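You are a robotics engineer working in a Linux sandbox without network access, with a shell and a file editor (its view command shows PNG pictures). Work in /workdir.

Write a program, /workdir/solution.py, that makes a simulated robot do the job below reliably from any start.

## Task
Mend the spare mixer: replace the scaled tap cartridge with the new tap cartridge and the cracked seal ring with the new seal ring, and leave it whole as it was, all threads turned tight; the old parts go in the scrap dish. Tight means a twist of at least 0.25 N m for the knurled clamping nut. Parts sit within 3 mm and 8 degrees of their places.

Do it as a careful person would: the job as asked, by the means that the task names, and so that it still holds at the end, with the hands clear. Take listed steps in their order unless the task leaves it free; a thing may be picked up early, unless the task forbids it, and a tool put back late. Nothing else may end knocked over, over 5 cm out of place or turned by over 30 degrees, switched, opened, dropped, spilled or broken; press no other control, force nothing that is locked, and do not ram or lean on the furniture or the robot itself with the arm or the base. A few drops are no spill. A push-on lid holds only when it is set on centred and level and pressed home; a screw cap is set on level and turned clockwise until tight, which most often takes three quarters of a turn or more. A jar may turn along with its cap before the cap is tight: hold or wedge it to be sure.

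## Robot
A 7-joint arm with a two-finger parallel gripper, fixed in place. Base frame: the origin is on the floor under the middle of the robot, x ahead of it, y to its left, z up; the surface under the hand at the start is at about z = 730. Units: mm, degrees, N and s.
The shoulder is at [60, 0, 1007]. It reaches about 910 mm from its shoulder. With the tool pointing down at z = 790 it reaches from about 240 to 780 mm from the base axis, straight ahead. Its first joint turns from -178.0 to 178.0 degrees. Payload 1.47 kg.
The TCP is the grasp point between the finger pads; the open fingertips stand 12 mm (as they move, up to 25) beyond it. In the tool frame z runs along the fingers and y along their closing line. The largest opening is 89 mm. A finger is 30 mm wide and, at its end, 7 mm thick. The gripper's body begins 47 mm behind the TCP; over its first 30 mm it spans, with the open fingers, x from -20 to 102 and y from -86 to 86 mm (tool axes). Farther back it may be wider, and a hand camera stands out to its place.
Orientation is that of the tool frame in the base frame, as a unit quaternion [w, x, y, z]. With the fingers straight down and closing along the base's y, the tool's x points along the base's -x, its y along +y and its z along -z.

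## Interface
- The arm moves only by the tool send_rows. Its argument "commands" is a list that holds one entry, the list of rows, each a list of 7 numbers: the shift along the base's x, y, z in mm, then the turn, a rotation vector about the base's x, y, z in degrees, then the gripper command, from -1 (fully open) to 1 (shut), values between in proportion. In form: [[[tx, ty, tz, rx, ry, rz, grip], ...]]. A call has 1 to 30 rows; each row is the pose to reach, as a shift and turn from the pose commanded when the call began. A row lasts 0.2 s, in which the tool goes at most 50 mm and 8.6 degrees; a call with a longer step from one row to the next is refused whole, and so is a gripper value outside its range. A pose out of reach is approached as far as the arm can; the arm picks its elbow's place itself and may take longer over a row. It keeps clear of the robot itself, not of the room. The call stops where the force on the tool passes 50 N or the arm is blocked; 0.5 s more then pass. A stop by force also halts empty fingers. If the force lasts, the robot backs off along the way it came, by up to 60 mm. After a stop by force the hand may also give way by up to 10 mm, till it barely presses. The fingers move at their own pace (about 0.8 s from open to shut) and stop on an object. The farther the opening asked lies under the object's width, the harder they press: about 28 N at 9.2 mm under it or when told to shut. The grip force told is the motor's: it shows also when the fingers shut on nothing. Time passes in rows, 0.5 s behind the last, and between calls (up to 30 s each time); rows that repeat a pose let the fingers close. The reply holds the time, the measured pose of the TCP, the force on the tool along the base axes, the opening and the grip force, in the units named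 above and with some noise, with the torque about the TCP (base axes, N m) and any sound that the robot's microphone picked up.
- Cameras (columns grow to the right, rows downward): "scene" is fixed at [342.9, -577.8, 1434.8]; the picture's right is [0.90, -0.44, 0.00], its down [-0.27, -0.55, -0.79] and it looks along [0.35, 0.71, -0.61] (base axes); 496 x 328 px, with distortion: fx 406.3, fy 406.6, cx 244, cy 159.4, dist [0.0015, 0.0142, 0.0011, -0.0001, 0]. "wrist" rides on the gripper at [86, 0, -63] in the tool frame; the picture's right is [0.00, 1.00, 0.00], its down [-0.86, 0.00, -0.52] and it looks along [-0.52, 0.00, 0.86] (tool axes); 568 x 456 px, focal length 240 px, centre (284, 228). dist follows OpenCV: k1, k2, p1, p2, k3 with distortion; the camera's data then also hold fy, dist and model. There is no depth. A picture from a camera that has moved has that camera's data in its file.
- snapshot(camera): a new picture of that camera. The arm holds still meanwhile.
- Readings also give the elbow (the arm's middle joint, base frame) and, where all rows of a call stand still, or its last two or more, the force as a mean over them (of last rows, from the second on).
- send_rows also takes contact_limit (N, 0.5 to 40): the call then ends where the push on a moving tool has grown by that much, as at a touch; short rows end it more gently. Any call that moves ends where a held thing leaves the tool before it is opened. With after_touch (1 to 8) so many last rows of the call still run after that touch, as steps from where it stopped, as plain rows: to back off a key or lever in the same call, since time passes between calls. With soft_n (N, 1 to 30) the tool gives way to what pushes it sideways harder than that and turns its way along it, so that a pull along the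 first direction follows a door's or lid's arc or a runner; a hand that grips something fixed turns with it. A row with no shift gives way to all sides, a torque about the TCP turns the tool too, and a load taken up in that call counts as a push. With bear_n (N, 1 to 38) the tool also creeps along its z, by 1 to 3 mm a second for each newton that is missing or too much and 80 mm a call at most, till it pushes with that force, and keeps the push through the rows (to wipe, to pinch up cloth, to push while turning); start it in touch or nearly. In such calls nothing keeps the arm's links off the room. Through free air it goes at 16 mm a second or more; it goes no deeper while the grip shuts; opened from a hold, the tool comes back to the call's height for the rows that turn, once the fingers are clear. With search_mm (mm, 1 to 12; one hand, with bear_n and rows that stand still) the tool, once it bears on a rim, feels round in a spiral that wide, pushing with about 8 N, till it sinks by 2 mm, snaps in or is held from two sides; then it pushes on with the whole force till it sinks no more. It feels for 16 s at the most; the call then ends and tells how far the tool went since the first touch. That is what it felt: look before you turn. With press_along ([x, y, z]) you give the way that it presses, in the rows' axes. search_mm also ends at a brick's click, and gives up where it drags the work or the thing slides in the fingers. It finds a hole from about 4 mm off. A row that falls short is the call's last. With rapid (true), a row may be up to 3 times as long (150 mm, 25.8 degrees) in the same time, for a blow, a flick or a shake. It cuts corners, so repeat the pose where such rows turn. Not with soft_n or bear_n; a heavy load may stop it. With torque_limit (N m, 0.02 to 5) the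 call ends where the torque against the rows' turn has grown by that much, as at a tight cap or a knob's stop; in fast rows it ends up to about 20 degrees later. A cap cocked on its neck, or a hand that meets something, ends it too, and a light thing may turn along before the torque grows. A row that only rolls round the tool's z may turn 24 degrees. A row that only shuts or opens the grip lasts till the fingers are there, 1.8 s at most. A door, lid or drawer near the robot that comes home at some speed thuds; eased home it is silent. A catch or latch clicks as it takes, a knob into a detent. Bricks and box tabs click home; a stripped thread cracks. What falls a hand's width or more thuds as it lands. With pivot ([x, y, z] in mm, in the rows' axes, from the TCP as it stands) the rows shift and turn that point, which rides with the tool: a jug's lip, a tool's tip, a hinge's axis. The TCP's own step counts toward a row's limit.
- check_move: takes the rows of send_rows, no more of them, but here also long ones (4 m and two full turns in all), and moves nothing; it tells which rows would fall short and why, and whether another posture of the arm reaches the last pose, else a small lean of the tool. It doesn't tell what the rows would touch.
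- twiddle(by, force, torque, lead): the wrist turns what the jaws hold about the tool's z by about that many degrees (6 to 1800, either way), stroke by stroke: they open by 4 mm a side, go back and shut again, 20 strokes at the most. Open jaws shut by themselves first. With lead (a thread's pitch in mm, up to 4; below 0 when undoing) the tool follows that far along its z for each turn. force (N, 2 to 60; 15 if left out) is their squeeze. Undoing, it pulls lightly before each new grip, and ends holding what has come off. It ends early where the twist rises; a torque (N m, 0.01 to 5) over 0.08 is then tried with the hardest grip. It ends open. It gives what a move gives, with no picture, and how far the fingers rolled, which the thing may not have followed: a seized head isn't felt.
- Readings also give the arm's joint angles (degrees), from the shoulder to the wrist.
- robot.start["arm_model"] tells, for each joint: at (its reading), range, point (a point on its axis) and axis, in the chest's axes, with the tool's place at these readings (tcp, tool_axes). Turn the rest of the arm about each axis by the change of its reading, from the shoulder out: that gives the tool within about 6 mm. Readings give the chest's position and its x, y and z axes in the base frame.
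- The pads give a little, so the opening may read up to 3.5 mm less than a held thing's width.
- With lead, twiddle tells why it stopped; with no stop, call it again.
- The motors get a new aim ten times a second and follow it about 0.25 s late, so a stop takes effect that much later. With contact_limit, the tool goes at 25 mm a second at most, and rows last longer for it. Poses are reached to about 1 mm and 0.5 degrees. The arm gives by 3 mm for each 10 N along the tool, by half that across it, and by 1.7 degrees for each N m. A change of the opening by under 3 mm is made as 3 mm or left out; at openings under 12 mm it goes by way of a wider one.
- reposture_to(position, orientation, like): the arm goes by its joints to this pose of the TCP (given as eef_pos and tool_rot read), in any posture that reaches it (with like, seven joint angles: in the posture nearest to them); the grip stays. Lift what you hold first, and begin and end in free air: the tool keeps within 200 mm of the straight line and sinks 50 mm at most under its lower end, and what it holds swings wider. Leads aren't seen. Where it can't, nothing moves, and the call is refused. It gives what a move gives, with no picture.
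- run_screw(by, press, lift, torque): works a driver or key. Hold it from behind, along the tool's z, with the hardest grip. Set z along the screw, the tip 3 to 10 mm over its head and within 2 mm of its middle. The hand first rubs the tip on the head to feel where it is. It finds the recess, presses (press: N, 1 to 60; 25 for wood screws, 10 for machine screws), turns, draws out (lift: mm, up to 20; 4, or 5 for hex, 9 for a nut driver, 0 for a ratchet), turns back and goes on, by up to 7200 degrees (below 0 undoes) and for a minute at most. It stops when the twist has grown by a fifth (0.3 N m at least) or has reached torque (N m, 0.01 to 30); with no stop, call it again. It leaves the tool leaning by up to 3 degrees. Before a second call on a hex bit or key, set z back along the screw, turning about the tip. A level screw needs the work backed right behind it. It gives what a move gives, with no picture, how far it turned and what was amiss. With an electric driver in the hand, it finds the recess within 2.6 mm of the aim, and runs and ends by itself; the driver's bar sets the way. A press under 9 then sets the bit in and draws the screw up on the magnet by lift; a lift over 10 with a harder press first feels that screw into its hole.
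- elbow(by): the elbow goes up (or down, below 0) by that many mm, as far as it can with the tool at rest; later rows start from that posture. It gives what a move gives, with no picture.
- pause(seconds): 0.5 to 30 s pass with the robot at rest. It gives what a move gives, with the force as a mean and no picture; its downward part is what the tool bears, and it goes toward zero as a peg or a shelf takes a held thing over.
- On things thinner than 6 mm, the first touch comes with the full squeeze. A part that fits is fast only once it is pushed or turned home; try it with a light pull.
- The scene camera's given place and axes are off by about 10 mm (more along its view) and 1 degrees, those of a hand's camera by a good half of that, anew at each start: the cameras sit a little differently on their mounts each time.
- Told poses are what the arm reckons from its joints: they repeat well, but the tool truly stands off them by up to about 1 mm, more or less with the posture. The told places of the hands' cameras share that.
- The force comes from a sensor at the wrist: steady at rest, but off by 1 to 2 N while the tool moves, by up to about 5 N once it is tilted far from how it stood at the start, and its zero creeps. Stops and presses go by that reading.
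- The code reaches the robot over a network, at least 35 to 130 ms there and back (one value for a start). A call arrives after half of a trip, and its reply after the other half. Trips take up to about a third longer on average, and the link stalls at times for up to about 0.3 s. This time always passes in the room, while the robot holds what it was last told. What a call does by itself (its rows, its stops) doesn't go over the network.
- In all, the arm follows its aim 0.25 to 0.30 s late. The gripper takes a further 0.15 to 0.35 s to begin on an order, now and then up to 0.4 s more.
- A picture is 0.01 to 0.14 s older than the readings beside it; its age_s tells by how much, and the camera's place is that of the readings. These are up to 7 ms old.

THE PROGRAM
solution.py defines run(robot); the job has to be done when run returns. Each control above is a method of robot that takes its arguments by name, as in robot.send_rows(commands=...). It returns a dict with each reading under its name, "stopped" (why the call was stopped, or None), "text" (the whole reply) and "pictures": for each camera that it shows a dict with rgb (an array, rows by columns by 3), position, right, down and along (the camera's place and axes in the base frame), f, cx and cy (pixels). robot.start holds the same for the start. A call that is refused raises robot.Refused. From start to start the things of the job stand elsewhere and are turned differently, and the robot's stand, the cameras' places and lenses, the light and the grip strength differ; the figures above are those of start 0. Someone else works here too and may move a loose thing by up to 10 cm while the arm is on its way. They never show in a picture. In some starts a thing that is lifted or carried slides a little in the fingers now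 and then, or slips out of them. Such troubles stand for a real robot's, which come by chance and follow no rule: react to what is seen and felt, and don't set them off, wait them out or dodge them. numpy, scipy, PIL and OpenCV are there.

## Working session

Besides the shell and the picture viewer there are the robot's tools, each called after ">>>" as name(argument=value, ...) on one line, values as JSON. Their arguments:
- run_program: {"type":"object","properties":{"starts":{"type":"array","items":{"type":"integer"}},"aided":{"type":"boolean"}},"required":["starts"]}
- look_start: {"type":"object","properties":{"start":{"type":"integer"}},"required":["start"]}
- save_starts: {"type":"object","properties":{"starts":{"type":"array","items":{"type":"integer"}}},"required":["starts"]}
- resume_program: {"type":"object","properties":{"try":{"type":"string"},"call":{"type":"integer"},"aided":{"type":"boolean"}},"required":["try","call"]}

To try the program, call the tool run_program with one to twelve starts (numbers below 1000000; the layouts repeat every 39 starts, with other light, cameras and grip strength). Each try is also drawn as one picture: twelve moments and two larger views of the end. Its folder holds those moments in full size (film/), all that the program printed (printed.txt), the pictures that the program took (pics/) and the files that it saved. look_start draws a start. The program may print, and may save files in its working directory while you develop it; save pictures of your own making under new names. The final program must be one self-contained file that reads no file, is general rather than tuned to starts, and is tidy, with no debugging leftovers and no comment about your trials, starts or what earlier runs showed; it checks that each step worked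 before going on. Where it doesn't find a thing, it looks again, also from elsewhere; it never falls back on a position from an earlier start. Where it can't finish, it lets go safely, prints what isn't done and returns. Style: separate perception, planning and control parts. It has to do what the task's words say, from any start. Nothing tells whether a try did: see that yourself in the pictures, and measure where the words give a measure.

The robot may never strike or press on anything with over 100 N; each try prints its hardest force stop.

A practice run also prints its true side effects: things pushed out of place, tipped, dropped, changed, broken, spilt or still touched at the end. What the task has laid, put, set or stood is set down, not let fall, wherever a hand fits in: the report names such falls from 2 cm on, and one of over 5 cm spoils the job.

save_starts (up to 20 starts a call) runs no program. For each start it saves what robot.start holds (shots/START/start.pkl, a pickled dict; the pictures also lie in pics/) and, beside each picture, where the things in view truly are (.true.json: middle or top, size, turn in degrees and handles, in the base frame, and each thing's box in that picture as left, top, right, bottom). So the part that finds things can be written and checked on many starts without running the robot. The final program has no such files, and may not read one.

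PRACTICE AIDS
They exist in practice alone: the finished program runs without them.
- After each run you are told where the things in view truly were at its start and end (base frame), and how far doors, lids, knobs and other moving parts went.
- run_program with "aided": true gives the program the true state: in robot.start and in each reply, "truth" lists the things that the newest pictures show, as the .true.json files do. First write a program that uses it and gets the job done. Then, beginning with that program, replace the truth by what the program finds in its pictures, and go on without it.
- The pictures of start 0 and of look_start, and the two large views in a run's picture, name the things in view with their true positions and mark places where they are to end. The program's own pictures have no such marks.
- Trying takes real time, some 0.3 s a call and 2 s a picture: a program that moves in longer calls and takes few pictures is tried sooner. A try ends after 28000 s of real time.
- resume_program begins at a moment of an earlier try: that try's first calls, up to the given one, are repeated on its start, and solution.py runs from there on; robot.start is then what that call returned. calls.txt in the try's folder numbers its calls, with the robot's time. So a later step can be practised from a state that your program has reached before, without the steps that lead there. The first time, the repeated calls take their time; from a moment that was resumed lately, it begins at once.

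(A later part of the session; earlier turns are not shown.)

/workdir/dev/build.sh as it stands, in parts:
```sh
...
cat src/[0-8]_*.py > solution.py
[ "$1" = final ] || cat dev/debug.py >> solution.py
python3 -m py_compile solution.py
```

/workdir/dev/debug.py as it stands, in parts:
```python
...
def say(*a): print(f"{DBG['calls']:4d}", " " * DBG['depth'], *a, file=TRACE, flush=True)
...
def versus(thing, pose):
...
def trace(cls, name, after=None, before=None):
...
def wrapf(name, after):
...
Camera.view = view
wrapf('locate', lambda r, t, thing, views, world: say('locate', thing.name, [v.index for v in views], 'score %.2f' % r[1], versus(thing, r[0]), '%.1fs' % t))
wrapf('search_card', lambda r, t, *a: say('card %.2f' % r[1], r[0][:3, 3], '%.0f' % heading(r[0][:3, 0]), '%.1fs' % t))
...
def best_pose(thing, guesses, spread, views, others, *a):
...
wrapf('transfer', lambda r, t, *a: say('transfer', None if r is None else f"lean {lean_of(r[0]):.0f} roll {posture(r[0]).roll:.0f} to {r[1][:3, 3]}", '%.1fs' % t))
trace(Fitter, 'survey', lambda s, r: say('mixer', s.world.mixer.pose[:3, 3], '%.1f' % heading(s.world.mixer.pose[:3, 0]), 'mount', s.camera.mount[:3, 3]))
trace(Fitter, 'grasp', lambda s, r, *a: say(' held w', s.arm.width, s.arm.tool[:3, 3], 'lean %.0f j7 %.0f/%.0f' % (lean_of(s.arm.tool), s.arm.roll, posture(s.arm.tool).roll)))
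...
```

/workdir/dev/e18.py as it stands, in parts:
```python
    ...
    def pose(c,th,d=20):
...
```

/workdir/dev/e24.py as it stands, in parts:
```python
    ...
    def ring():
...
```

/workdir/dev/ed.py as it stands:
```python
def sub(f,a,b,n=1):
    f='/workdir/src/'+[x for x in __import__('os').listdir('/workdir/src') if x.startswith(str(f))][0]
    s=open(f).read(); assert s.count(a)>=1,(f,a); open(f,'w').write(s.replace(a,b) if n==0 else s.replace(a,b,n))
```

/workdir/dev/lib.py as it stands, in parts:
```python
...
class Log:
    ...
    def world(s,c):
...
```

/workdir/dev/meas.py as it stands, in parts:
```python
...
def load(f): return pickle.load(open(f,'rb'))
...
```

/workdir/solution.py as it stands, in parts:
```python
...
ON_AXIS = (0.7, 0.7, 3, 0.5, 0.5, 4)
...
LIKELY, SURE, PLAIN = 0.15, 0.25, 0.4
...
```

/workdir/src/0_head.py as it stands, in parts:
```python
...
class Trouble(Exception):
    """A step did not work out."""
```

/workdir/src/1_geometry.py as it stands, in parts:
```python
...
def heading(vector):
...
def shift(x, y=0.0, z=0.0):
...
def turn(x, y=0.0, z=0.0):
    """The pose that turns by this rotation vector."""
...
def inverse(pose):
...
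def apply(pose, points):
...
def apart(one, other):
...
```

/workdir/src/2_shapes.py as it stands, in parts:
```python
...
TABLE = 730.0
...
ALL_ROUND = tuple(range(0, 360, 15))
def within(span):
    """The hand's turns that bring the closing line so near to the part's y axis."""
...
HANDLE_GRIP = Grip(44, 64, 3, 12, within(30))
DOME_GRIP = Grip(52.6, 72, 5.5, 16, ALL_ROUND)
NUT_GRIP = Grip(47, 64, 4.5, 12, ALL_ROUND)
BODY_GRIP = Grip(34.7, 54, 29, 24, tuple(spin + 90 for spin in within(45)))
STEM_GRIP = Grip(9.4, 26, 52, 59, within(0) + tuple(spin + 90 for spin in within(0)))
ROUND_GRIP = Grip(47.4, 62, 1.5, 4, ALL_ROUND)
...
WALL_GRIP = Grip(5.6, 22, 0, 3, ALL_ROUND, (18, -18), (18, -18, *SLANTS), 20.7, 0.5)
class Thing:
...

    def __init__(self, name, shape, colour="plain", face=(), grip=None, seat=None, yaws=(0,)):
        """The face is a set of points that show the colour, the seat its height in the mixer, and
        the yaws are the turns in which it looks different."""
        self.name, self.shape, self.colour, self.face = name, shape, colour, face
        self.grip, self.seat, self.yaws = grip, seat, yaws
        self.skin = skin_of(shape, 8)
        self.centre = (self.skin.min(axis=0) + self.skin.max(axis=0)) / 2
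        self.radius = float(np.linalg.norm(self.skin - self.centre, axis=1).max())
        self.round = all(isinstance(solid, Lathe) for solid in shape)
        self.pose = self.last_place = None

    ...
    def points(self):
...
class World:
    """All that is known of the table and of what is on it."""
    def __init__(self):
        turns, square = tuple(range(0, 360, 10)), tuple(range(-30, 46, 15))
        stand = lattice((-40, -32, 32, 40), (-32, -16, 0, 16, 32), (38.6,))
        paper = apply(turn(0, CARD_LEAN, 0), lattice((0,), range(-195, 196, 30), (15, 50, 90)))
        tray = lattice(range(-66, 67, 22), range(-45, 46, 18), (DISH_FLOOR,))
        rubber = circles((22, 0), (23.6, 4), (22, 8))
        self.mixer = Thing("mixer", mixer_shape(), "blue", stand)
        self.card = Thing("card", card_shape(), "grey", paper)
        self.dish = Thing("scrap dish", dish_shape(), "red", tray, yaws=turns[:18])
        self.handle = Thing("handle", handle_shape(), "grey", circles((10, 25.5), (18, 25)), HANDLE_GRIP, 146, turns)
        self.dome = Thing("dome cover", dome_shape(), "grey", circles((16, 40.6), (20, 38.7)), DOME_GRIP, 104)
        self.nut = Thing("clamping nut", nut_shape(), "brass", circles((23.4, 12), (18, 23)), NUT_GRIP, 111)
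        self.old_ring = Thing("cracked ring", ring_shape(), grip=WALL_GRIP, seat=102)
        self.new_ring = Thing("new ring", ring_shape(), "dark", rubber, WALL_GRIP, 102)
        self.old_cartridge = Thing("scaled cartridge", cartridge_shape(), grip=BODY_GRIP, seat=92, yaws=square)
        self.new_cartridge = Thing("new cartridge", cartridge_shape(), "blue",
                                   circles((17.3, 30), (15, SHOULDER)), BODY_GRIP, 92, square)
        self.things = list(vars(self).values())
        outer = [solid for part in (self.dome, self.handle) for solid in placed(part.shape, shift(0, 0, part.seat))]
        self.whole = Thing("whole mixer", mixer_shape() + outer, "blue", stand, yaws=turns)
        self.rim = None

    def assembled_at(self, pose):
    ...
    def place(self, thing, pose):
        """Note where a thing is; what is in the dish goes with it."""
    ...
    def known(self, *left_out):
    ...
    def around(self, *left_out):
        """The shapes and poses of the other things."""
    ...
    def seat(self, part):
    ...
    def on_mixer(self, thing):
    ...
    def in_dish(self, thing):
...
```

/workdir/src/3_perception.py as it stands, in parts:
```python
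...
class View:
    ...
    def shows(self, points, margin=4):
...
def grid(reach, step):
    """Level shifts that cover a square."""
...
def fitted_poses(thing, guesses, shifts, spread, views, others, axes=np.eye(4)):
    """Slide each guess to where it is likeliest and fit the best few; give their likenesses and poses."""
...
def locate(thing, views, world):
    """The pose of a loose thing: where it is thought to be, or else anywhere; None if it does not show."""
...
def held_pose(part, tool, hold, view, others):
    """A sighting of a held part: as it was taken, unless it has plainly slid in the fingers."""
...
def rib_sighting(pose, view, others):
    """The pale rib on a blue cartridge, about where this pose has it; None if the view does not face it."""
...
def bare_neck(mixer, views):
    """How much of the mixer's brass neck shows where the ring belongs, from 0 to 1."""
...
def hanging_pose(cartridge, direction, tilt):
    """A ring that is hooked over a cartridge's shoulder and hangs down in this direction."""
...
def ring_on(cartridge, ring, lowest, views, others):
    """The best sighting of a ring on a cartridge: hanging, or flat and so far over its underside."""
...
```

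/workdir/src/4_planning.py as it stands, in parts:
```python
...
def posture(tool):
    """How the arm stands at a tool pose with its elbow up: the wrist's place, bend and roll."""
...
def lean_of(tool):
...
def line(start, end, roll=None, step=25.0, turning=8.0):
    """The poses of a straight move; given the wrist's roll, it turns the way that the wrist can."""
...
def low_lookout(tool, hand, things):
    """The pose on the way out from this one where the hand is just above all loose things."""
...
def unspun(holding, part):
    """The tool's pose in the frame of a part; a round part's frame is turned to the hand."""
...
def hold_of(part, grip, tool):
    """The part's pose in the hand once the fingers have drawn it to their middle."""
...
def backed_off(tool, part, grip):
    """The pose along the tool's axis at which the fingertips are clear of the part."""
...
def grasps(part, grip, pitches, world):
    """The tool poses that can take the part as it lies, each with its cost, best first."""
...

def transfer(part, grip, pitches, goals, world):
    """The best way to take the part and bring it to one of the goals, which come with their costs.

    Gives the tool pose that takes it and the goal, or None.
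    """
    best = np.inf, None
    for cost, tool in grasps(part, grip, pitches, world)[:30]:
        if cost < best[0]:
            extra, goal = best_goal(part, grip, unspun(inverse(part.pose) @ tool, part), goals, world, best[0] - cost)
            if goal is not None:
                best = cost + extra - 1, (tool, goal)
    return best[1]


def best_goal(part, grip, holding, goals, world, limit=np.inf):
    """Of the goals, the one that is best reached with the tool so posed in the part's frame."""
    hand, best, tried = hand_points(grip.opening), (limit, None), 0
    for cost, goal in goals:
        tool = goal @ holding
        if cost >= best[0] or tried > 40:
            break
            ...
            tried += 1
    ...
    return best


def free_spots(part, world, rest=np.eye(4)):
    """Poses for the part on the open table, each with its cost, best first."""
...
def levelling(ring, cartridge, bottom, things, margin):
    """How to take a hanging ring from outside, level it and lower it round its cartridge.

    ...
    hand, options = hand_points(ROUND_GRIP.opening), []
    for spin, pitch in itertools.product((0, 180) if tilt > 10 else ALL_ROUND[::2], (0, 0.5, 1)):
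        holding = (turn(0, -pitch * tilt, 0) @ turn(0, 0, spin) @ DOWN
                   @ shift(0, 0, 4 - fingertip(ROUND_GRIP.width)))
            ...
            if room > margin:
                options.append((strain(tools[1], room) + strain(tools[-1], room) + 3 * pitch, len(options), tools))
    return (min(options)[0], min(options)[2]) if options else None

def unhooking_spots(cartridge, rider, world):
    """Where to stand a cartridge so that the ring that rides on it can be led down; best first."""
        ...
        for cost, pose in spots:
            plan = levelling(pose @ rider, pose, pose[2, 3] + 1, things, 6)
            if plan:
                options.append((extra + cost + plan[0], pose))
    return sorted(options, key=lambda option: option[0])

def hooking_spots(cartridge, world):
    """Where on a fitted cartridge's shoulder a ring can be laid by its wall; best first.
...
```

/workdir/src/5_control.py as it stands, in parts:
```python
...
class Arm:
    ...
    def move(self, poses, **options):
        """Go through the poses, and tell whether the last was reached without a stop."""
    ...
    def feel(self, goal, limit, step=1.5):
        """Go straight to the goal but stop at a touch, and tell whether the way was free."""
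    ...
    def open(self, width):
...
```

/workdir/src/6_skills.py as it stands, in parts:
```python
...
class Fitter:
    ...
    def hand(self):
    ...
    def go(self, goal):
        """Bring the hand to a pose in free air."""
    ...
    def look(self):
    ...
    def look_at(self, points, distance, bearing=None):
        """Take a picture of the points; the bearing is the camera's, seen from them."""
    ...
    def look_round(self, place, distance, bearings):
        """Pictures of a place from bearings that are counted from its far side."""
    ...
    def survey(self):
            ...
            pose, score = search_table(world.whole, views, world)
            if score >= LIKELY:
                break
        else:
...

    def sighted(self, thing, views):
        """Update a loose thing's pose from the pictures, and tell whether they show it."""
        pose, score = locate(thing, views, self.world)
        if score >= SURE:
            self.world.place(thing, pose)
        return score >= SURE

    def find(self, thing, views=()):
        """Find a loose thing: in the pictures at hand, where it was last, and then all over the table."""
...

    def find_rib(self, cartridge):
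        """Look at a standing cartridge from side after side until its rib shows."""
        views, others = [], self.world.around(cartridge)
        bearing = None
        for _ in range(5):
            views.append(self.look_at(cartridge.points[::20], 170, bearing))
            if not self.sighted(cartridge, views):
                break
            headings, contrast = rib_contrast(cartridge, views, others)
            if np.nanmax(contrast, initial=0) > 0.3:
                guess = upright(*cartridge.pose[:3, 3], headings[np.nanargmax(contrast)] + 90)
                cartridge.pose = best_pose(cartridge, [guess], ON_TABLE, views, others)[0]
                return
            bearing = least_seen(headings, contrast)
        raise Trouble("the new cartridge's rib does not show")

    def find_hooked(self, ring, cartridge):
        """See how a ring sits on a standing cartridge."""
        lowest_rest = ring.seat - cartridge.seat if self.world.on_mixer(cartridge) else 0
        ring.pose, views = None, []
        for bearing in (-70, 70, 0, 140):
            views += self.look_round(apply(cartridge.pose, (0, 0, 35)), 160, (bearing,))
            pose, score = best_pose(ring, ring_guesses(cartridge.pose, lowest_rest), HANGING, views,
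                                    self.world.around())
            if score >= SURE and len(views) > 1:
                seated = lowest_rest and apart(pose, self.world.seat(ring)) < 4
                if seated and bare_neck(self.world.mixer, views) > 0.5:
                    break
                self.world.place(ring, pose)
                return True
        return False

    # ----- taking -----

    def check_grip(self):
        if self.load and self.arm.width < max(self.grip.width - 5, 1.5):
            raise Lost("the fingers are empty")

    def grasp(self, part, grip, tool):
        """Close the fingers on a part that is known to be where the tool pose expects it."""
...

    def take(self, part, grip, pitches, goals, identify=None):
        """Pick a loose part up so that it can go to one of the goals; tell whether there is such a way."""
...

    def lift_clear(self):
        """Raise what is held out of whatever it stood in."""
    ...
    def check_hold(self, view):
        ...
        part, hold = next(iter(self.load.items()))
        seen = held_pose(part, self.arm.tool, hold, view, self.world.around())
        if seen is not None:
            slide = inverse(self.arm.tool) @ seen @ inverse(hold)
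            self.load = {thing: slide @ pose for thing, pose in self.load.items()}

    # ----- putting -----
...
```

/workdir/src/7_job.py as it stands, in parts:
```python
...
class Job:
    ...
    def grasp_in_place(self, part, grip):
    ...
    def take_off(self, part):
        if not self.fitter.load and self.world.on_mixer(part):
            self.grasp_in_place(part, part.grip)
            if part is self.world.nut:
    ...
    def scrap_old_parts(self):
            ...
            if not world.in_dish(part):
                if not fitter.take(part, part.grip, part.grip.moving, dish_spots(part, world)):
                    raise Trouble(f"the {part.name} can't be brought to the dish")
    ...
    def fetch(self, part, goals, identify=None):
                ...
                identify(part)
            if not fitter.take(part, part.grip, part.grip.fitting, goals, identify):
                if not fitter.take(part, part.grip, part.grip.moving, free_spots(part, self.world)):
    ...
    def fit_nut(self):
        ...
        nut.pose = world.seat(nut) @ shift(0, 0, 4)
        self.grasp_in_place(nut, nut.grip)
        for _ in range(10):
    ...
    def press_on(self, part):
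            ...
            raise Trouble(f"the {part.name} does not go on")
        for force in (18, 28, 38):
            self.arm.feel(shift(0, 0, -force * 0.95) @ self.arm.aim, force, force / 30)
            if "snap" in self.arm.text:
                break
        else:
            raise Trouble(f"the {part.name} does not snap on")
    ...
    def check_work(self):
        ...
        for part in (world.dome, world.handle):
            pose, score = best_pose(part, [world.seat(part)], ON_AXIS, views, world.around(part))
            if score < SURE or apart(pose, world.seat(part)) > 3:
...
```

```bash
cd /workdir && cat >> dev/lib.py <<'E'
def layout(s):
    l=pickle.load(open('/workdir/dev/layouts.pkl','rb'))[s]; w=World(); w.assembled_at(l['mixer'])
    w.rim=np.array([[-1,0,200.],[1,0,-1100],[0,1,-480],[0,-1,-480]]) if s!=6 else l['rim']
    for n in ('card','dish','new_cartridge','new_ring'): getattr(w,n).pose=l[n]
    y=apply(inverse(w.mixer.pose),w.card.pose[:3,3])[1]
    if y<140: w.card.pose=shift(w.mixer.pose[:3,1]*min(140-y,40))@w.card.pose
    return w
E
cat > dev/plan.py <<'E'
exec(open('/workdir/dev/lib.py').read())
def d(p): return 'NONE' if p is None else 'l%.0f r%.0f'%(lean_of(p[0]),posture(p[0]).roll)
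for s in (list(map(int,sys.argv[1:])) or range(39)):
    w=layout(s); o=f'{s:2d}'
    for part in (w.handle,w.dome,w.nut):
        g=grasps(part,part.grip,(0,),w)
        if not g: o+=f' NOGRASP {part.name}'; continue
        hold=hold_of(part,part.grip,g[0][1]); part.pose=None
        part.pose=best_goal(part,part.grip,inverse(hold),free_spots(part,w),w)[1]
        if part.pose is None: o+=f' NOPARK {part.name}'
    c,r=w.old_cartridge,w.old_ring
    if not grasps(r,ROUND_GRIP._replace(spins=(90,270)),(0,),w): o+=' NORING'
    r.pose=hanging_pose(c.pose,heading(c.pose[:3,1]),35); g=grasps(c,STEM_GRIP,(0,),w); rider=inverse(c.pose)@r.pose
    hold=hold_of(c,STEM_GRIP,g[0][1]); c.pose=r.pose=None
    sp=unhooking_spots(c,rider,w); cost,c.pose=best_goal(c,STEM_GRIP,inverse(hold),sp,w)
    ok=[levelling(hanging_pose(c.pose,heading(c.pose[:3,1])+a,35),c.pose,c.pose[2,3]+1,w.known(c),1) is not None for a in (-20,-10,0,10,20)]
    o+=f' unhook n={len(sp)} {cost:.0f} dish={w.in_dish(c)} {"".join(str(int(x)) for x in ok)}'; r.pose=c.pose
    c=w.new_cartridge; p=transfer(c,c.grip,c.grip.fitting,[(0,w.seat(c))],w); o+=' | cart '+d(p)
    if p is None: o+=' move '+d(transfer(c,c.grip,c.grip.moving,free_spots(c,w),w))
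    c.pose=w.seat(c); r=w.new_ring; g=hooking_spots(c,w); p=transfer(r,r.grip,r.grip.fitting,g,w); o+=f' | hook {len(g)} ring '+d(p)
    if p is None: o+=' move '+d(transfer(r,r.grip,r.grip.moving,free_spots(r,w),w))
    print(o,flush=True)
E
python3 dev/plan.py $(seq 0 19) > tmp/a.txt & python3 dev/plan.py $(seq 20 38) > tmp/b.txt; wait; cat tmp/a.txt tmp/b.txt
```

```text
 0 unhook n=42 39 dish=True 01111 | cart l0 r-120 | hook 2 ring l18 r-4
 1 unhook n=40 51 dish=True 01110 | cart l0 r60 | hook 3 ring l18 r-0
 2 unhook n=47 28 dish=True 11111 | cart l0 r74 | hook 3 ring l18 r-3
 3 unhook n=65 21 dish=True 11111 | cart l0 r1 | hook 3 ring l18 r5
 4 unhook n=34 49 dish=True 11111 | cart l0 r-45 | hook 2 ring l18 r-36
 5 unhook n=47 23 dish=True 11111 | cart l0 r-37 | hook 2 ring l18 r-102
 6 unhook n=50 30 dish=True 11110 | cart l0 r65 | hook 2 ring NONE move l18 r-83
 7 unhook n=58 24 dish=True 11111 | cart l0 r3 | hook 2 ring l18 r-96
 8 unhook n=83 16 dish=True 11111 | cart NONE move l15 r-2 | hook 3 ring l18 r2
 9 unhook n=48 31 dish=True 11111 | cart NONE move l30 r-20 | hook 2 ring l18 r11
10 unhook n=60 24 dish=True 11100 | cart NONE move NONE | hook 2 ring l18 r100
11 unhook n=83 16 dish=True 11111 | cart l0 r91 | hook 3 ring l18 r2
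12 unhook n=31 41 dish=True 11111 | cart l0 r-3 | hook 3 ring l18 r-47
13 unhook n=62 26 dish=True 11111 | cart l0 r-21 | hook 3 ring l18 r48
14 unhook n=43 32 dish=True 11111 | cart l0 r-5 | hook 2 ring l18 r-104
15 unhook n=74 21 dish=True 11111 | cart l0 r-22 | hook 2 ring l18 r91
16 unhook n=81 16 dish=True 11111 | cart l0 r-0 | hook 2 ring l18 r-81
17 unhook n=75 16 dish=True 11111 | cart l0 r-71 | hook 3 ring l18 r-3
18 unhook n=50 22 dish=True 11111 | cart l0 r-73 | hook 3 ring l18 r49
19 unhook n=42 120 dish=False 11111 | cart l0 r-110 | hook 2 ring l18 r-95
20 unhook n=84 16 dish=True 11111 | cart NONE move l45 r143 | hook 3 ring l18 r-53
21 unhook n=77 16 dish=True 11110 | cart l0 r-7 | hook 2 ring l18 r89
22 unhook n=59 23 dish=True 11111 | cart l0 r-58 | hook 2 ring NONE move l30 r85
23 unhook n=51 26 dish=True 11110 | cart l0 r-77 | hook 3 ring l18 r4
24 unhook n=77 24 dish=True 11111 | cart l0 r112 | hook 3 ring l18 r5
25 unhook n=70 16 dish=True 11111 | cart l0 r50 | hook 3 ring l18 r-2
26 unhook n=56 27 dish=True 11111 | cart l0 r-65 | hook 3 ring l18 r1
27 unhook n=81 15 dish=True 11111 | cart l0 r4 | hook 3 ring l18 r-4
28 unhook n=51 28 dish=True 11111 | cart l0 r-60 | hook 2 ring l18 r85
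29 unhook n=47 27 dish=True 11111 | cart l0 r-27 | hook 2 ring l18 r-4
30 unhook n=34 52 dish=True 11110 | cart l0 r-36 | hook 3 ring l18 r-87
31 unhook n=59 23 dish=True 11111 | cart NONE move NONE | hook 2 ring l18 r-5
32 unhook n=80 24 dish=True 11111 | cart l0 r14 | hook 2 ring l18 r-64
33 unhook n=61 24 dish=True 11111 | cart NONE move l15 r0 | hook 2 ring l18 r30
34 unhook n=44 30 dish=True 11111 | cart l0 r-25 | hook 2 ring l18 r-54
35 unhook n=59 22 dish=True 11111 | cart l0 r6 | hook 2 ring l18 r-103
36 unhook n=46 23 dish=True 11111 | cart l0 r-106 | hook 3 ring l18 r16
37 unhook n=74 17 dish=True 11111 | cart l0 r-33 | hook 2 ring l18 r-1
38 unhook n=54 24 dish=True 11111 | cart l0 r-56 | hook 2 ring l18 r-5
```

```bash
cd /workdir && python3 - <<'E'
exec(open('dev/ed.py').read())
# ---- things
sub(2,'face=(), grip=None, seat=None','face=(), grips=(), seat=None')
sub(2,'self.grip, self.seat, self.yaws = grip, seat, yaws','self.grips, self.seat, self.yaws = grips, seat, yaws')
s=open('src/2_shapes.py').read()
s=s.replace("HANDLE_GRIP, 146","[HANDLE_GRIP], 146").replace("DOME_GRIP, 104","[DOME_GRIP], 104").replace("NUT_GRIP, 111","[NUT_GRIP], 111")
s=s.replace("grip=WALL_GRIP,","grips=[WALL_GRIP],").replace("rubber, WALL_GRIP,","rubber, [WALL_GRIP],")
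s=s.replace("grip=BODY_GRIP,","grips=[BODY_GRIP, STEM_GRIP],").replace("SHOULDER)), BODY_GRIP,","SHOULDER)), [BODY_GRIP, STEM_GRIP],")
open('src/2_shapes.py','w').write(s)
# ---- planning
s=open('src/4_planning.py').read()
a=s.index('def transfer('); b=s.index('def best_goal(')
s=s[:a]+'''def transfer(part, goals, world):
    """The best way to take the part and bring it to one of the goals, which come with their costs.

    Gives the grip and the tool pose that takes it, or None.
    """
    best, fitting = (np.inf, None), any(pose[2, 3] > TABLE + 80 for _, pose in goals)
    for rank, grip in enumerate(part.grips):
        for cost, tool in grasps(part, grip, grip.fitting if fitting else grip.moving, world)[:30]:
            cost += 15 * rank
            if cost < best[0]:
                holding = unspun(inverse(part.pose) @ tool, part)
                extra, goal = best_goal(part, grip, holding, goals, world, best[0] - cost)
                if goal is not None:
                    best = cost + extra - 1, (grip, tool)
    return best[1]


'''+s[b:]
s=s.replace('''    for spin, pitch in itertools.product((0, 180) if tilt > 10 else ALL_ROUND[::2], (0, 0.5, 1)):
''','''    ways = [(spin, 1) for spin in (within(15) if tilt > 10 else ALL_ROUND)]
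    for spin, pitch in ways + list(itertools.product((0, 180), (0, 0.5))):
''')
s=s.replace("+ 3 * pitch, len(options), tools))","+ 3 * pitch\n                                + 6 * (tilt > 10 and spin % 180 > 0), len(options), tools))")
s=s.replace('''            plan = levelling(pose @ rider, pose, pose[2, 3] + 1, things, 6)
            if plan:
                options.append((extra + cost + plan[0], pose))
''','''            plans = list(itertools.takewhile(bool, (
                levelling(pose @ turn(0, 0, swing) @ rider, pose, pose[2, 3] + 1, things, 6) for swing in (-12, 12))))
            if len(plans) == 2:
                options.append((extra + cost + max(plan[0] for plan in plans), pose))
''')
open('src/4_planning.py','w').write(s)
# ---- skills
s=open('src/6_skills.py').read()
a=s.index('    def sighted('); b=s.index('    def find(')
s=s[:a]+'''    def sighted(self, thing, views):
        """Update a loose thing's pose from the pictures, and tell whether they show it."""
        pose = locate(thing, views, self.world)
        if pose is not None:
            self.world.place(thing, pose)
        return pose is not None

'''+s[b:]
a=s.index('    def find_rib('); b=s.index('    # ----- taking')
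s=s[:a]+'''    def find_rib(self, cartridge):
        """Look at a standing cartridge's four sides, one after the other, until its rib shows."""
        sides, looks, bearing = {}, [0] * 4, None
        for _ in range(8):
            view, before = self.look_at(cartridge.points[::20], 170, bearing), cartridge.pose
            self.find(cartridge, [view])
            if apart(before, cartridge.pose) > 8:
                sides, looks = {}, [0] * 4
            poses = [cartridge.pose @ turn(0, 0, 90 * side) for side in range(4)]
            for side, pose in enumerate(poses):
                seen = rib_sighting(pose, view, self.world.around(cartridge))
                if seen is not None:
                    sides[side] = seen
            side = max(range(4), key=lambda side: sides[side].score if side in sides else 0.2 - 0.03 * looks[side])
            others_bare = sum(seen.score < 0.15 for other, seen in sides.items() if other != side) == 3
            if side in sides and sides[side].score > (0.3 if looks[side] else 0.6) or others_bare and looks[side]:
                cartridge.pose = shift(cartridge.pose[:3, 3]) @ turn(0, 0, heading(
                    (sides[side].pose if side in sides else poses[side])[:3, 0]))
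                return
            bearing, looks[side] = heading(-poses[side][:3, 1]), looks[side] + 1
        raise Trouble("the new cartridge's rib does not show")

    def find_hooked(self, ring, cartridge):
        """See how a ring sits on a standing cartridge, and tell whether it is there."""
        world, views, ring.pose = self.world, [], None
        lowest_rest = ring.seat - cartridge.seat if world.on_mixer(cartridge) else 0
        for bearings in ((-70, 70), (0,), (140,)):
            views += self.look_round(apply(cartridge.pose, (0, 0, 35)), 160, bearings)
            pose, score = ring_on(cartridge.pose, ring, lowest_rest, views, world.around())
            if score >= SURE:
                if lowest_rest and apart(pose, world.seat(ring)) < 4 and bare_neck(world.mixer, views) > 0.5:
                    return False
                world.place(ring, pose)
                return True
        return False

'''+s[b:]
a=s.index('    def take('); b=s.index('    def lift_clear(')
s=s[:a]+'''    def take(self, part, goals, identify=None):
        """Pick a loose part up so that it can go to one of the goals; tell whether there is such a way."""
        for _ in range(4):
            plan = transfer(part, goals, self.world)
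            if plan is None:
                return False
            (grip, tool), planned = plan, part.pose
            self.arm.open(grip.opening)
            self.go(low_lookout(backed_off(tool, part, grip), self.hand(), self.world.known()))
            self.find(part, [self.look()])
            if apart(planned, part.pose) < 6:
                if identify:
                    part.pose = shift((part.pose - planned)[:3, 3]) @ planned
                tool = shift((part.pose - planned)[:3, 3]) @ tool if part.round else part.pose @ inverse(planned) @ tool
                self.grasp(part, grip, tool)
                self.lift_clear()
                return True
            if identify:
                identify(part)
        raise Trouble(f"the {part.name} does not stay in its place")

'''+s[b:]
s=s.replace('''        seen = held_pose(part, self.arm.tool, hold, view, self.world.around())
        if seen is not None:
            slide = inverse(self.arm.tool) @ seen @ inverse(hold)
            self.load = {thing: slide @ pose for thing, pose in self.load.items()}
''','''        seen = held_pose(part, self.arm.tool, hold, view, self.world.around())
        slide = inverse(self.arm.tool) @ seen.pose @ inverse(hold)
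        self.load = {thing: slide @ pose for thing, pose in self.load.items()}
''')
s=s.replace("if score >= LIKELY:\n                break","if score >= 0.15:\n                break")
open('src/6_skills.py','w').write(s)
# ---- job
s=open('src/7_job.py').read()
s=s.replace("self.grasp_in_place(part, part.grip)","self.grasp_in_place(part, part.grips[0])").replace("self.grasp_in_place(nut, nut.grip)","self.grasp_in_place(nut, NUT_GRIP)")
s=s.replace("fitter.take(part, part.grip, part.grip.moving, ","fitter.take(part, ").replace("fitter.take(part, part.grip, part.grip.fitting, ","fitter.take(part, ")
s=s.replace('''        for force in (18, 28, 38):
            self.arm.feel(shift(0, 0, -force * 0.95) @ self.arm.aim, force, force / 30)
            if "snap" in self.arm.text:
                break
''','''        for force in (28, 38):
            touching = self.arm.tool
            self.arm.feel(shift(0, 0, -force * 0.95) @ self.arm.aim, force, force / 30)
            snapped = "snap" in self.arm.text
            if not self.arm.stopped:
                self.arm.move(line(self.arm.aim, shift(0, 0, -1.5) @ touching, step=4.0))
            if snapped:
                break
''')
s=s.replace("pose, score = best_pose(part, [world.seat(part)], ON_AXIS, views, world.around(part))","pose, score = fitted_poses(part, [world.seat(part)], grid(0, 1), ON_AXIS, views, world.around(part))[0]")
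open('src/7_job.py','w').write(s)
s=open('dev/plan.py').read()
s=s.replace("part.grip,","part.grips[0],").replace("c.grip,c.grip.fitting,","").replace("c.grip,c.grip.moving,","").replace("r.grip,r.grip.fitting,","").replace("r.grip,r.grip.moving,","")
s=s.replace("'l%.0f r%.0f'%(lean_of(p[0]),posture(p[0]).roll)","'w%.0f l%.0f r%.0f'%(p[0].width,lean_of(p[1]),posture(p[1]).roll)")
open('dev/plan.py','w').write(s)
s=open('dev/debug.py').read()
a=s.index("wrapf('locate'"); b=s.index("trace(Fitter, 'survey'")
s=s[:a]+'''SC = []
wrapf('pose_on_table', lambda r, t, *a: SC.append('%.2f' % r.score))
def said_locate(r, t, thing, views, world):
    say('locate', thing.name, [v.index for v in views], '/'.join(SC), versus(thing, r), '%.1fs' % t); SC.clear()
wrapf('locate', said_locate)
wrapf('search_card', lambda r, t, *a: (say('card', SC, apply(r[0], (62.8, 0, 134)), '%.0f' % heading(r[0][:3, 0]), '%.1fs' % t), SC.clear()))
wrapf('ring_on', lambda r, t, c, ring, low, views, o: say('ring on', ring.name, [v.index for v in views], '%.2f' % r.score, versus(ring, r.pose)))
wrapf('held_pose', lambda r, t, part, tool, hold, view, others: say('hold', 'SLID %s' % (inverse(tool) @ r.pose - hold)[:3, 3] if apart(r.pose, tool @ hold) > 0.01 else 'kept', '%.2f' % r.score, versus(part, r.pose)))
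wrapf('bare_neck', lambda r, t, *a: say('bare neck %.2f' % r))
wrapf('rib_sighting', lambda r, t, *a: r is None or say('rib %.2f at %.0f' % (r.score, heading(r.pose[:3, 0]))))
wrapf('transfer', lambda r, t, *a: say('transfer', None if r is None else f"w {r[0].width} lean {lean_of(r[1]):.0f} roll {posture(r[1]).roll:.0f}", '%.1fs' % t))
'''+s[b:]
open('dev/debug.py','w').write(s)
E
python3 dev/plan.py 0 1 6 8 9 10 19 > tmp/a.txt & python3 dev/plan.py 20 21 22 23 30 31 33 > tmp/b.txt; wait; cat tmp/a.txt tmp/b.txt; dev/build.sh
```

```text
 0 unhook n=35 124 dish=False 11111 | cart w35 l0 r-120 | hook 2 ring w6 l18 r-4
 1 unhook n=37 121 dish=False 11111 | cart w35 l0 r60 | hook 3 ring w6 l18 r-0
 6 unhook n=45 29 dish=True 11111 | cart w35 l0 r65 | hook 2 ring NONE move w6 l18 r-83
 8 unhook n=71 18 dish=True 11111 | cart NONE move w35 l15 r-2 | hook 3 ring w6 l18 r2
 9 unhook n=41 40 dish=True 11111 | cart NONE move w35 l30 r-20 | hook 2 ring w6 l18 r11
10 unhook n=44 37 dish=True 11111 | cart NONE move w9 l15 r48 | hook 2 ring w6 l18 r100
19 unhook n=43 122 dish=False 11111 | cart w35 l0 r-110 | hook 2 ring w6 l18 r-95
20 unhook n=66 18 dish=True 11111 | cart NONE move w35 l45 r143 | hook 3 ring w6 l18 r-53
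21 unhook n=58 21 dish=True 11110 | cart w35 l0 r-7 | hook 2 ring w6 l18 r89
22 unhook n=46 29 dish=True 11111 | cart w35 l0 r-58 | hook 2 ring NONE move w6 l30 r85
23 unhook n=47 35 dish=True 11110 | cart w35 l0 r-77 | hook 3 ring w6 l18 r4
30 unhook n=30 69 dish=True 11110 | cart w35 l0 r-36 | hook 3 ring w6 l18 r-87
31 unhook n=47 29 dish=True 11111 | cart w9 l0 r-5 | hook 2 ring w6 l18 r-5
33 unhook n=41 33 dish=True 11111 | cart NONE move w35 l15 r0 | hook 2 ring w6 l18 r30
```

>>> run_program(starts=[0,3,5,6,7,8,9,10], aided=true)

```text
start 0: the program ran to its end; ended at 651 s after 260 calls; force stops 0; side effects: none; picture: runs/035_start0/film.png
truly, at the start (base frame, mm): new tap cartridge middle [674.0, 258.0, 764.0], turned 98.0 degrees; new seal ring middle [471.0, 36.0, 734.0], turned 53.0 degrees; dome cover middle [665.0, 58.0, 854.0], turned -90.0 degrees; tap handle middle [665.0, 19.0, 889.0], turned -90.0 degrees; scrap dish top [706.0, -168.0, 734.0], turned -92.0 degrees
truly, at the end (base frame, mm): dome cover middle [665.0, 58.0, 854.0], turned -103.0 degrees; tap handle middle [665.0, 19.0, 889.0], turned -91.0 degrees; scaled tap cartridge middle [707.0, -196.0, 768.0], turned 149.0 degrees; cracked seal ring middle [706.0, -197.0, 738.0], turned 150.0 degrees; scrap dish top [706.0, -168.0, 734.0], turned -92.0 degrees; tap leaflet middle [921.0, 2.0, 863.0], turned -87.0 degrees; scrap dish middle [706.0, -168.0, 744.0], turned -92.0 degrees
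The mixer is mended.

start 3: the program ran to its end; ended at 442 s after 177 calls; force stops 1, the hardest at 50 N; side effects: old seal ring is still touched; picture: runs/035_start3/film.png
truly, at the start (base frame, mm): new tap cartridge middle [673.0, -97.0, 764.0], turned 35.0 degrees; new seal ring middle [739.0, 206.0, 734.0], turned 57.0 degrees; dome cover middle [615.0, 8.0, 854.0], turned -90.0 degrees; tap handle middle [615.0, -31.0, 889.0], turned -90.0 degrees; scrap dish top [521.0, -218.0, 734.0], turned -65.0 degrees
truly, at the end (base frame, mm): new tap cartridge middle [673.0, -97.0, 764.0], turned 35.0 degrees; new seal ring middle [739.0, 206.0, 734.0], turned 57.0 degrees; knurled clamping nut middle [623.0, 256.0, 742.0], turned 43.0 degrees; dome cover middle [541.0, 152.0, 750.0], turned -60.0 degrees; tap handle middle [432.0, 6.0, 743.0], turned -180.0 degrees; scaled tap cartridge middle [638.0, -27.0, 874.0], turned -164.0 degrees; cracked seal ring middle [637.0, -36.0, 892.0], turned -172.0 degrees; scrap dish top [521.0, -218.0, 734.0], turned -65.0 degrees; tap leaflet middle [860.0, -64.0, 863.0], turned -86.0 degrees; scrap dish middle [521.0, -218.0, 744.0], turned -65.0 degrees
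Stopped, since the hand met something on its way. Not done: take the scaled cartridge and the cracked ring out; put the old parts in the scrap dish; fit the new cartridge; fit the new ring; screw the clamping nut tight; press the dome cover on; press the handle on; check the work

start 5: the program ran to its end; ended at 687 s after 208 calls; force stops 0; side effects: cartridge is still touched; picture: runs/035_start5/film.png
truly, at the start (base frame, mm): new tap cartridge middle [742.0, 158.0, 764.0], turned -40.0 degrees; new seal ring middle [479.0, 154.0, 734.0], turned -160.0 degrees; dome cover middle [715.0, 58.0, 854.0], turned -90.0 degrees; tap handle middle [715.0, 19.0, 889.0], turned -90.0 degrees; scrap dish top [702.0, -299.0, 734.0], turned -83.0 degrees
truly, at the end (base frame, mm): new tap cartridge middle [714.0, 61.0, 895.0], turned -77.0 degrees; new seal ring middle [479.0, 154.0, 734.0], turned -160.0 degrees; knurled clamping nut middle [615.0, -67.0, 742.0], turned 61.0 degrees; dome cover middle [615.0, 183.0, 750.0], turned -60.0 degrees; tap handle middle [545.0, 24.0, 743.0], turned -120.0 degrees; scaled tap cartridge middle [703.0, -299.0, 768.0], turned 128.0 degrees; cracked seal ring middle [702.0, -300.0, 738.0], turned 127.0 degrees; scrap dish top [702.0, -299.0, 734.0], turned -83.0 degrees; tap leaflet middle [974.0, 9.0, 863.0], turned -89.0 degrees; scrap dish middle [702.0, -299.0, 744.0], turned -83.0 degrees
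Stopped, since the new cartridge does not go in. Not done: fit the new cartridge; fit the new ring; screw the clamping nut tight; press the dome cover on; press the handle on; check the work

start 6: the program ran to its end; ended at 367 s after 150 calls; force stops 0; side effects: none; picture: runs/035_start6/film.png
truly, at the start (base frame, mm): new tap cartridge middle [357.0, -355.0, 764.0], turned 110.0 degrees; new seal ring middle [433.0, -589.0, 734.0], turned 129.0 degrees; dome cover middle [440.0, -500.0, 854.0], turned -135.0 degrees; tap handle middle [413.0, -528.0, 889.0], turned -135.0 degrees; scrap dish top [251.0, -622.0, 734.0], turned -107.0 degrees
truly, at the end (base frame, mm): new tap cartridge middle [439.0, -499.0, 856.0], turned -134.0 degrees; new seal ring middle [433.0, -589.0, 734.0], turned 129.0 degrees; knurled clamping nut middle [440.0, -251.0, 742.0], turned 7.0 degrees; dome cover middle [290.0, -451.0, 750.0], turned -135.0 degrees; tap handle middle [548.0, -370.0, 743.0], turned -30.0 degrees; scaled tap cartridge middle [250.0, -636.0, 768.0], turned 106.0 degrees; cracked seal ring middle [249.0, -636.0, 738.0], turned 100.0 degrees; scrap dish top [251.0, -622.0, 734.0], turned -107.0 degrees; tap leaflet middle [536.0, -709.0, 863.0], turned -135.0 degrees; scrap dish middle [251.0, -622.0, 744.0], turned -107.0 degrees
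Stopped, since the hand can't get at the new ring. Not done: fit the new ring; screw the clamping nut tight; press the dome cover on; press the handle on; check the work

start 7: the program ran to its end; ended at 692 s after 279 calls; force stops 0; side effects: none; picture: runs/035_start7/film.png
truly, at the start (base frame, mm): new tap cartridge middle [516.0, 390.0, 764.0], turned -7.0 degrees; new seal ring middle [539.0, 132.0, 734.0], turned 90.0 degrees; dome cover middle [665.0, 107.0, 854.0], turned -90.0 degrees; tap handle middle [665.0, 68.0, 889.0], turned -90.0 degrees; scrap dish top [660.0, -136.0, 734.0], turned -62.0 degrees
truly, at the end (base frame, mm): dome cover middle [665.0, 107.0, 854.0], turned -97.0 degrees; tap handle middle [665.0, 68.0, 889.0], turned -90.0 degrees; scaled tap cartridge middle [671.0, -146.0, 768.0], turned 118.0 degrees; cracked seal ring middle [668.0, -148.0, 764.0], turned 120.0 degrees; scrap dish top [660.0, -136.0, 734.0], turned -62.0 degrees; tap leaflet middle [822.0, 196.0, 863.0], turned -90.0 degrees; scrap dish middle [660.0, -136.0, 744.0], turned -62.0 degrees
The mixer is mended.

start 8: the program ran to its end; ended at 642 s after 280 calls; force stops 0; side effects: cartridge is still touched; seal ring is still touched; picture: runs/035_start8/film.png
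truly, at the start (base frame, mm): new tap cartridge middle [746.0, 312.0, 764.0], turned -19.0 degrees; new seal ring middle [412.0, 171.0, 734.0], turned 35.0 degrees; dome cover middle [615.0, 108.0, 854.0], turned -90.0 degrees; tap handle middle [615.0, 69.0, 889.0], turned -90.0 degrees; scrap dish top [549.0, -189.0, 734.0], turned -65.0 degrees
truly, at the end (base frame, mm): new tap cartridge middle [554.0, 485.0, 886.0], turned -65.0 degrees; new seal ring middle [560.0, 485.0, 886.0], turned 114.0 degrees; knurled clamping nut middle [614.0, 358.0, 742.0], turned 49.0 degrees; dome cover middle [540.0, 258.0, 750.0], turned -75.0 degrees; tap handle middle [431.0, 38.0, 743.0], turned -149.0 degrees; scaled tap cartridge middle [544.0, -174.0, 768.0], turned -96.0 degrees; cracked seal ring middle [544.0, -174.0, 738.0], turned -106.0 degrees; scrap dish top [549.0, -189.0, 734.0], turned -65.0 degrees
Stopped, since the hand can't get at the new ring. Not done: fit the new ring; screw the clamping nut tight; press the dome cover on; press the handle on; check the work

start 9: the program ran to its end; ended at 744 s after 301 calls; force stops 0; side effects: none; picture: runs/035_start9/film.png
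truly, at the start (base frame, mm): new tap cartridge middle [772.0, 412.0, 764.0], turned -4.0 degrees; new seal ring middle [647.0, 351.0, 734.0], turned 38.0 degrees; dome cover middle [665.0, 158.0, 854.0], turned -90.0 degrees; tap handle middle [665.0, 119.0, 889.0], turned -90.0 degrees; scrap dish top [642.0, -55.0, 734.0], turned -109.0 degrees
truly, at the end (base frame, mm): dome cover middle [665.0, 158.0, 854.0], turned -92.0 degrees; tap handle middle [665.0, 119.0, 889.0], turned -89.0 degrees; scaled tap cartridge middle [631.0, -83.0, 768.0], turned -169.0 degrees; cracked seal ring middle [632.0, -84.0, 738.0], turned -175.0 degrees; scrap dish top [642.0, -55.0, 734.0], turned -109.0 degrees; tap leaflet middle [895.0, 30.0, 863.0], turned -94.0 degrees; scrap dish middle [642.0, -55.0, 744.0], turned -109.0 degrees
The mixer is mended.

start 10: the program ran to its end; ended at 394 s after 173 calls; force stops 0; side effects: none; picture: runs/035_start10/film.png
truly, at the start (base frame, mm): new tap cartridge middle [807.0, 90.0, 764.0], turned -32.0 degrees; new seal ring middle [754.0, 205.0, 734.0], turned 171.0 degrees; dome cover middle [715.0, 108.0, 854.0], turned -90.0 degrees; tap handle middle [715.0, 69.0, 889.0], turned -90.0 degrees; scrap dish top [679.0, -132.0, 734.0], turned -88.0 degrees
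truly, at the end (base frame, mm): new tap cartridge middle [807.0, 90.0, 764.0], turned -32.0 degrees; new seal ring middle [754.0, 205.0, 734.0], turned 171.0 degrees; knurled clamping nut middle [726.0, 108.0, 876.0], turned -90.0 degrees; dome cover middle [640.0, 258.0, 750.0], turned -75.0 degrees; tap handle middle [545.0, 75.0, 743.0], turned -120.0 degrees; scaled tap cartridge middle [714.0, 108.0, 856.0], turned -88.0 degrees; cracked seal ring middle [718.0, 108.0, 862.0], turned -96.0 degrees; scrap dish top [679.0, -132.0, 734.0], turned -88.0 degrees; tap leaflet middle [971.0, 60.0, 863.0], turned -88.0 degrees; scrap dish middle [679.0, -132.0, 744.0], turned -88.0 degrees
Stopped, since the fingers did not get hold of the scaled cartridge. Not done: take the scaled cartridge and the cracked ring out; put the old parts in the scrap dish; fit the new cartridge; fit the new ring; screw the clamping nut tight; press the dome cover on; press the handle on; check the work
```

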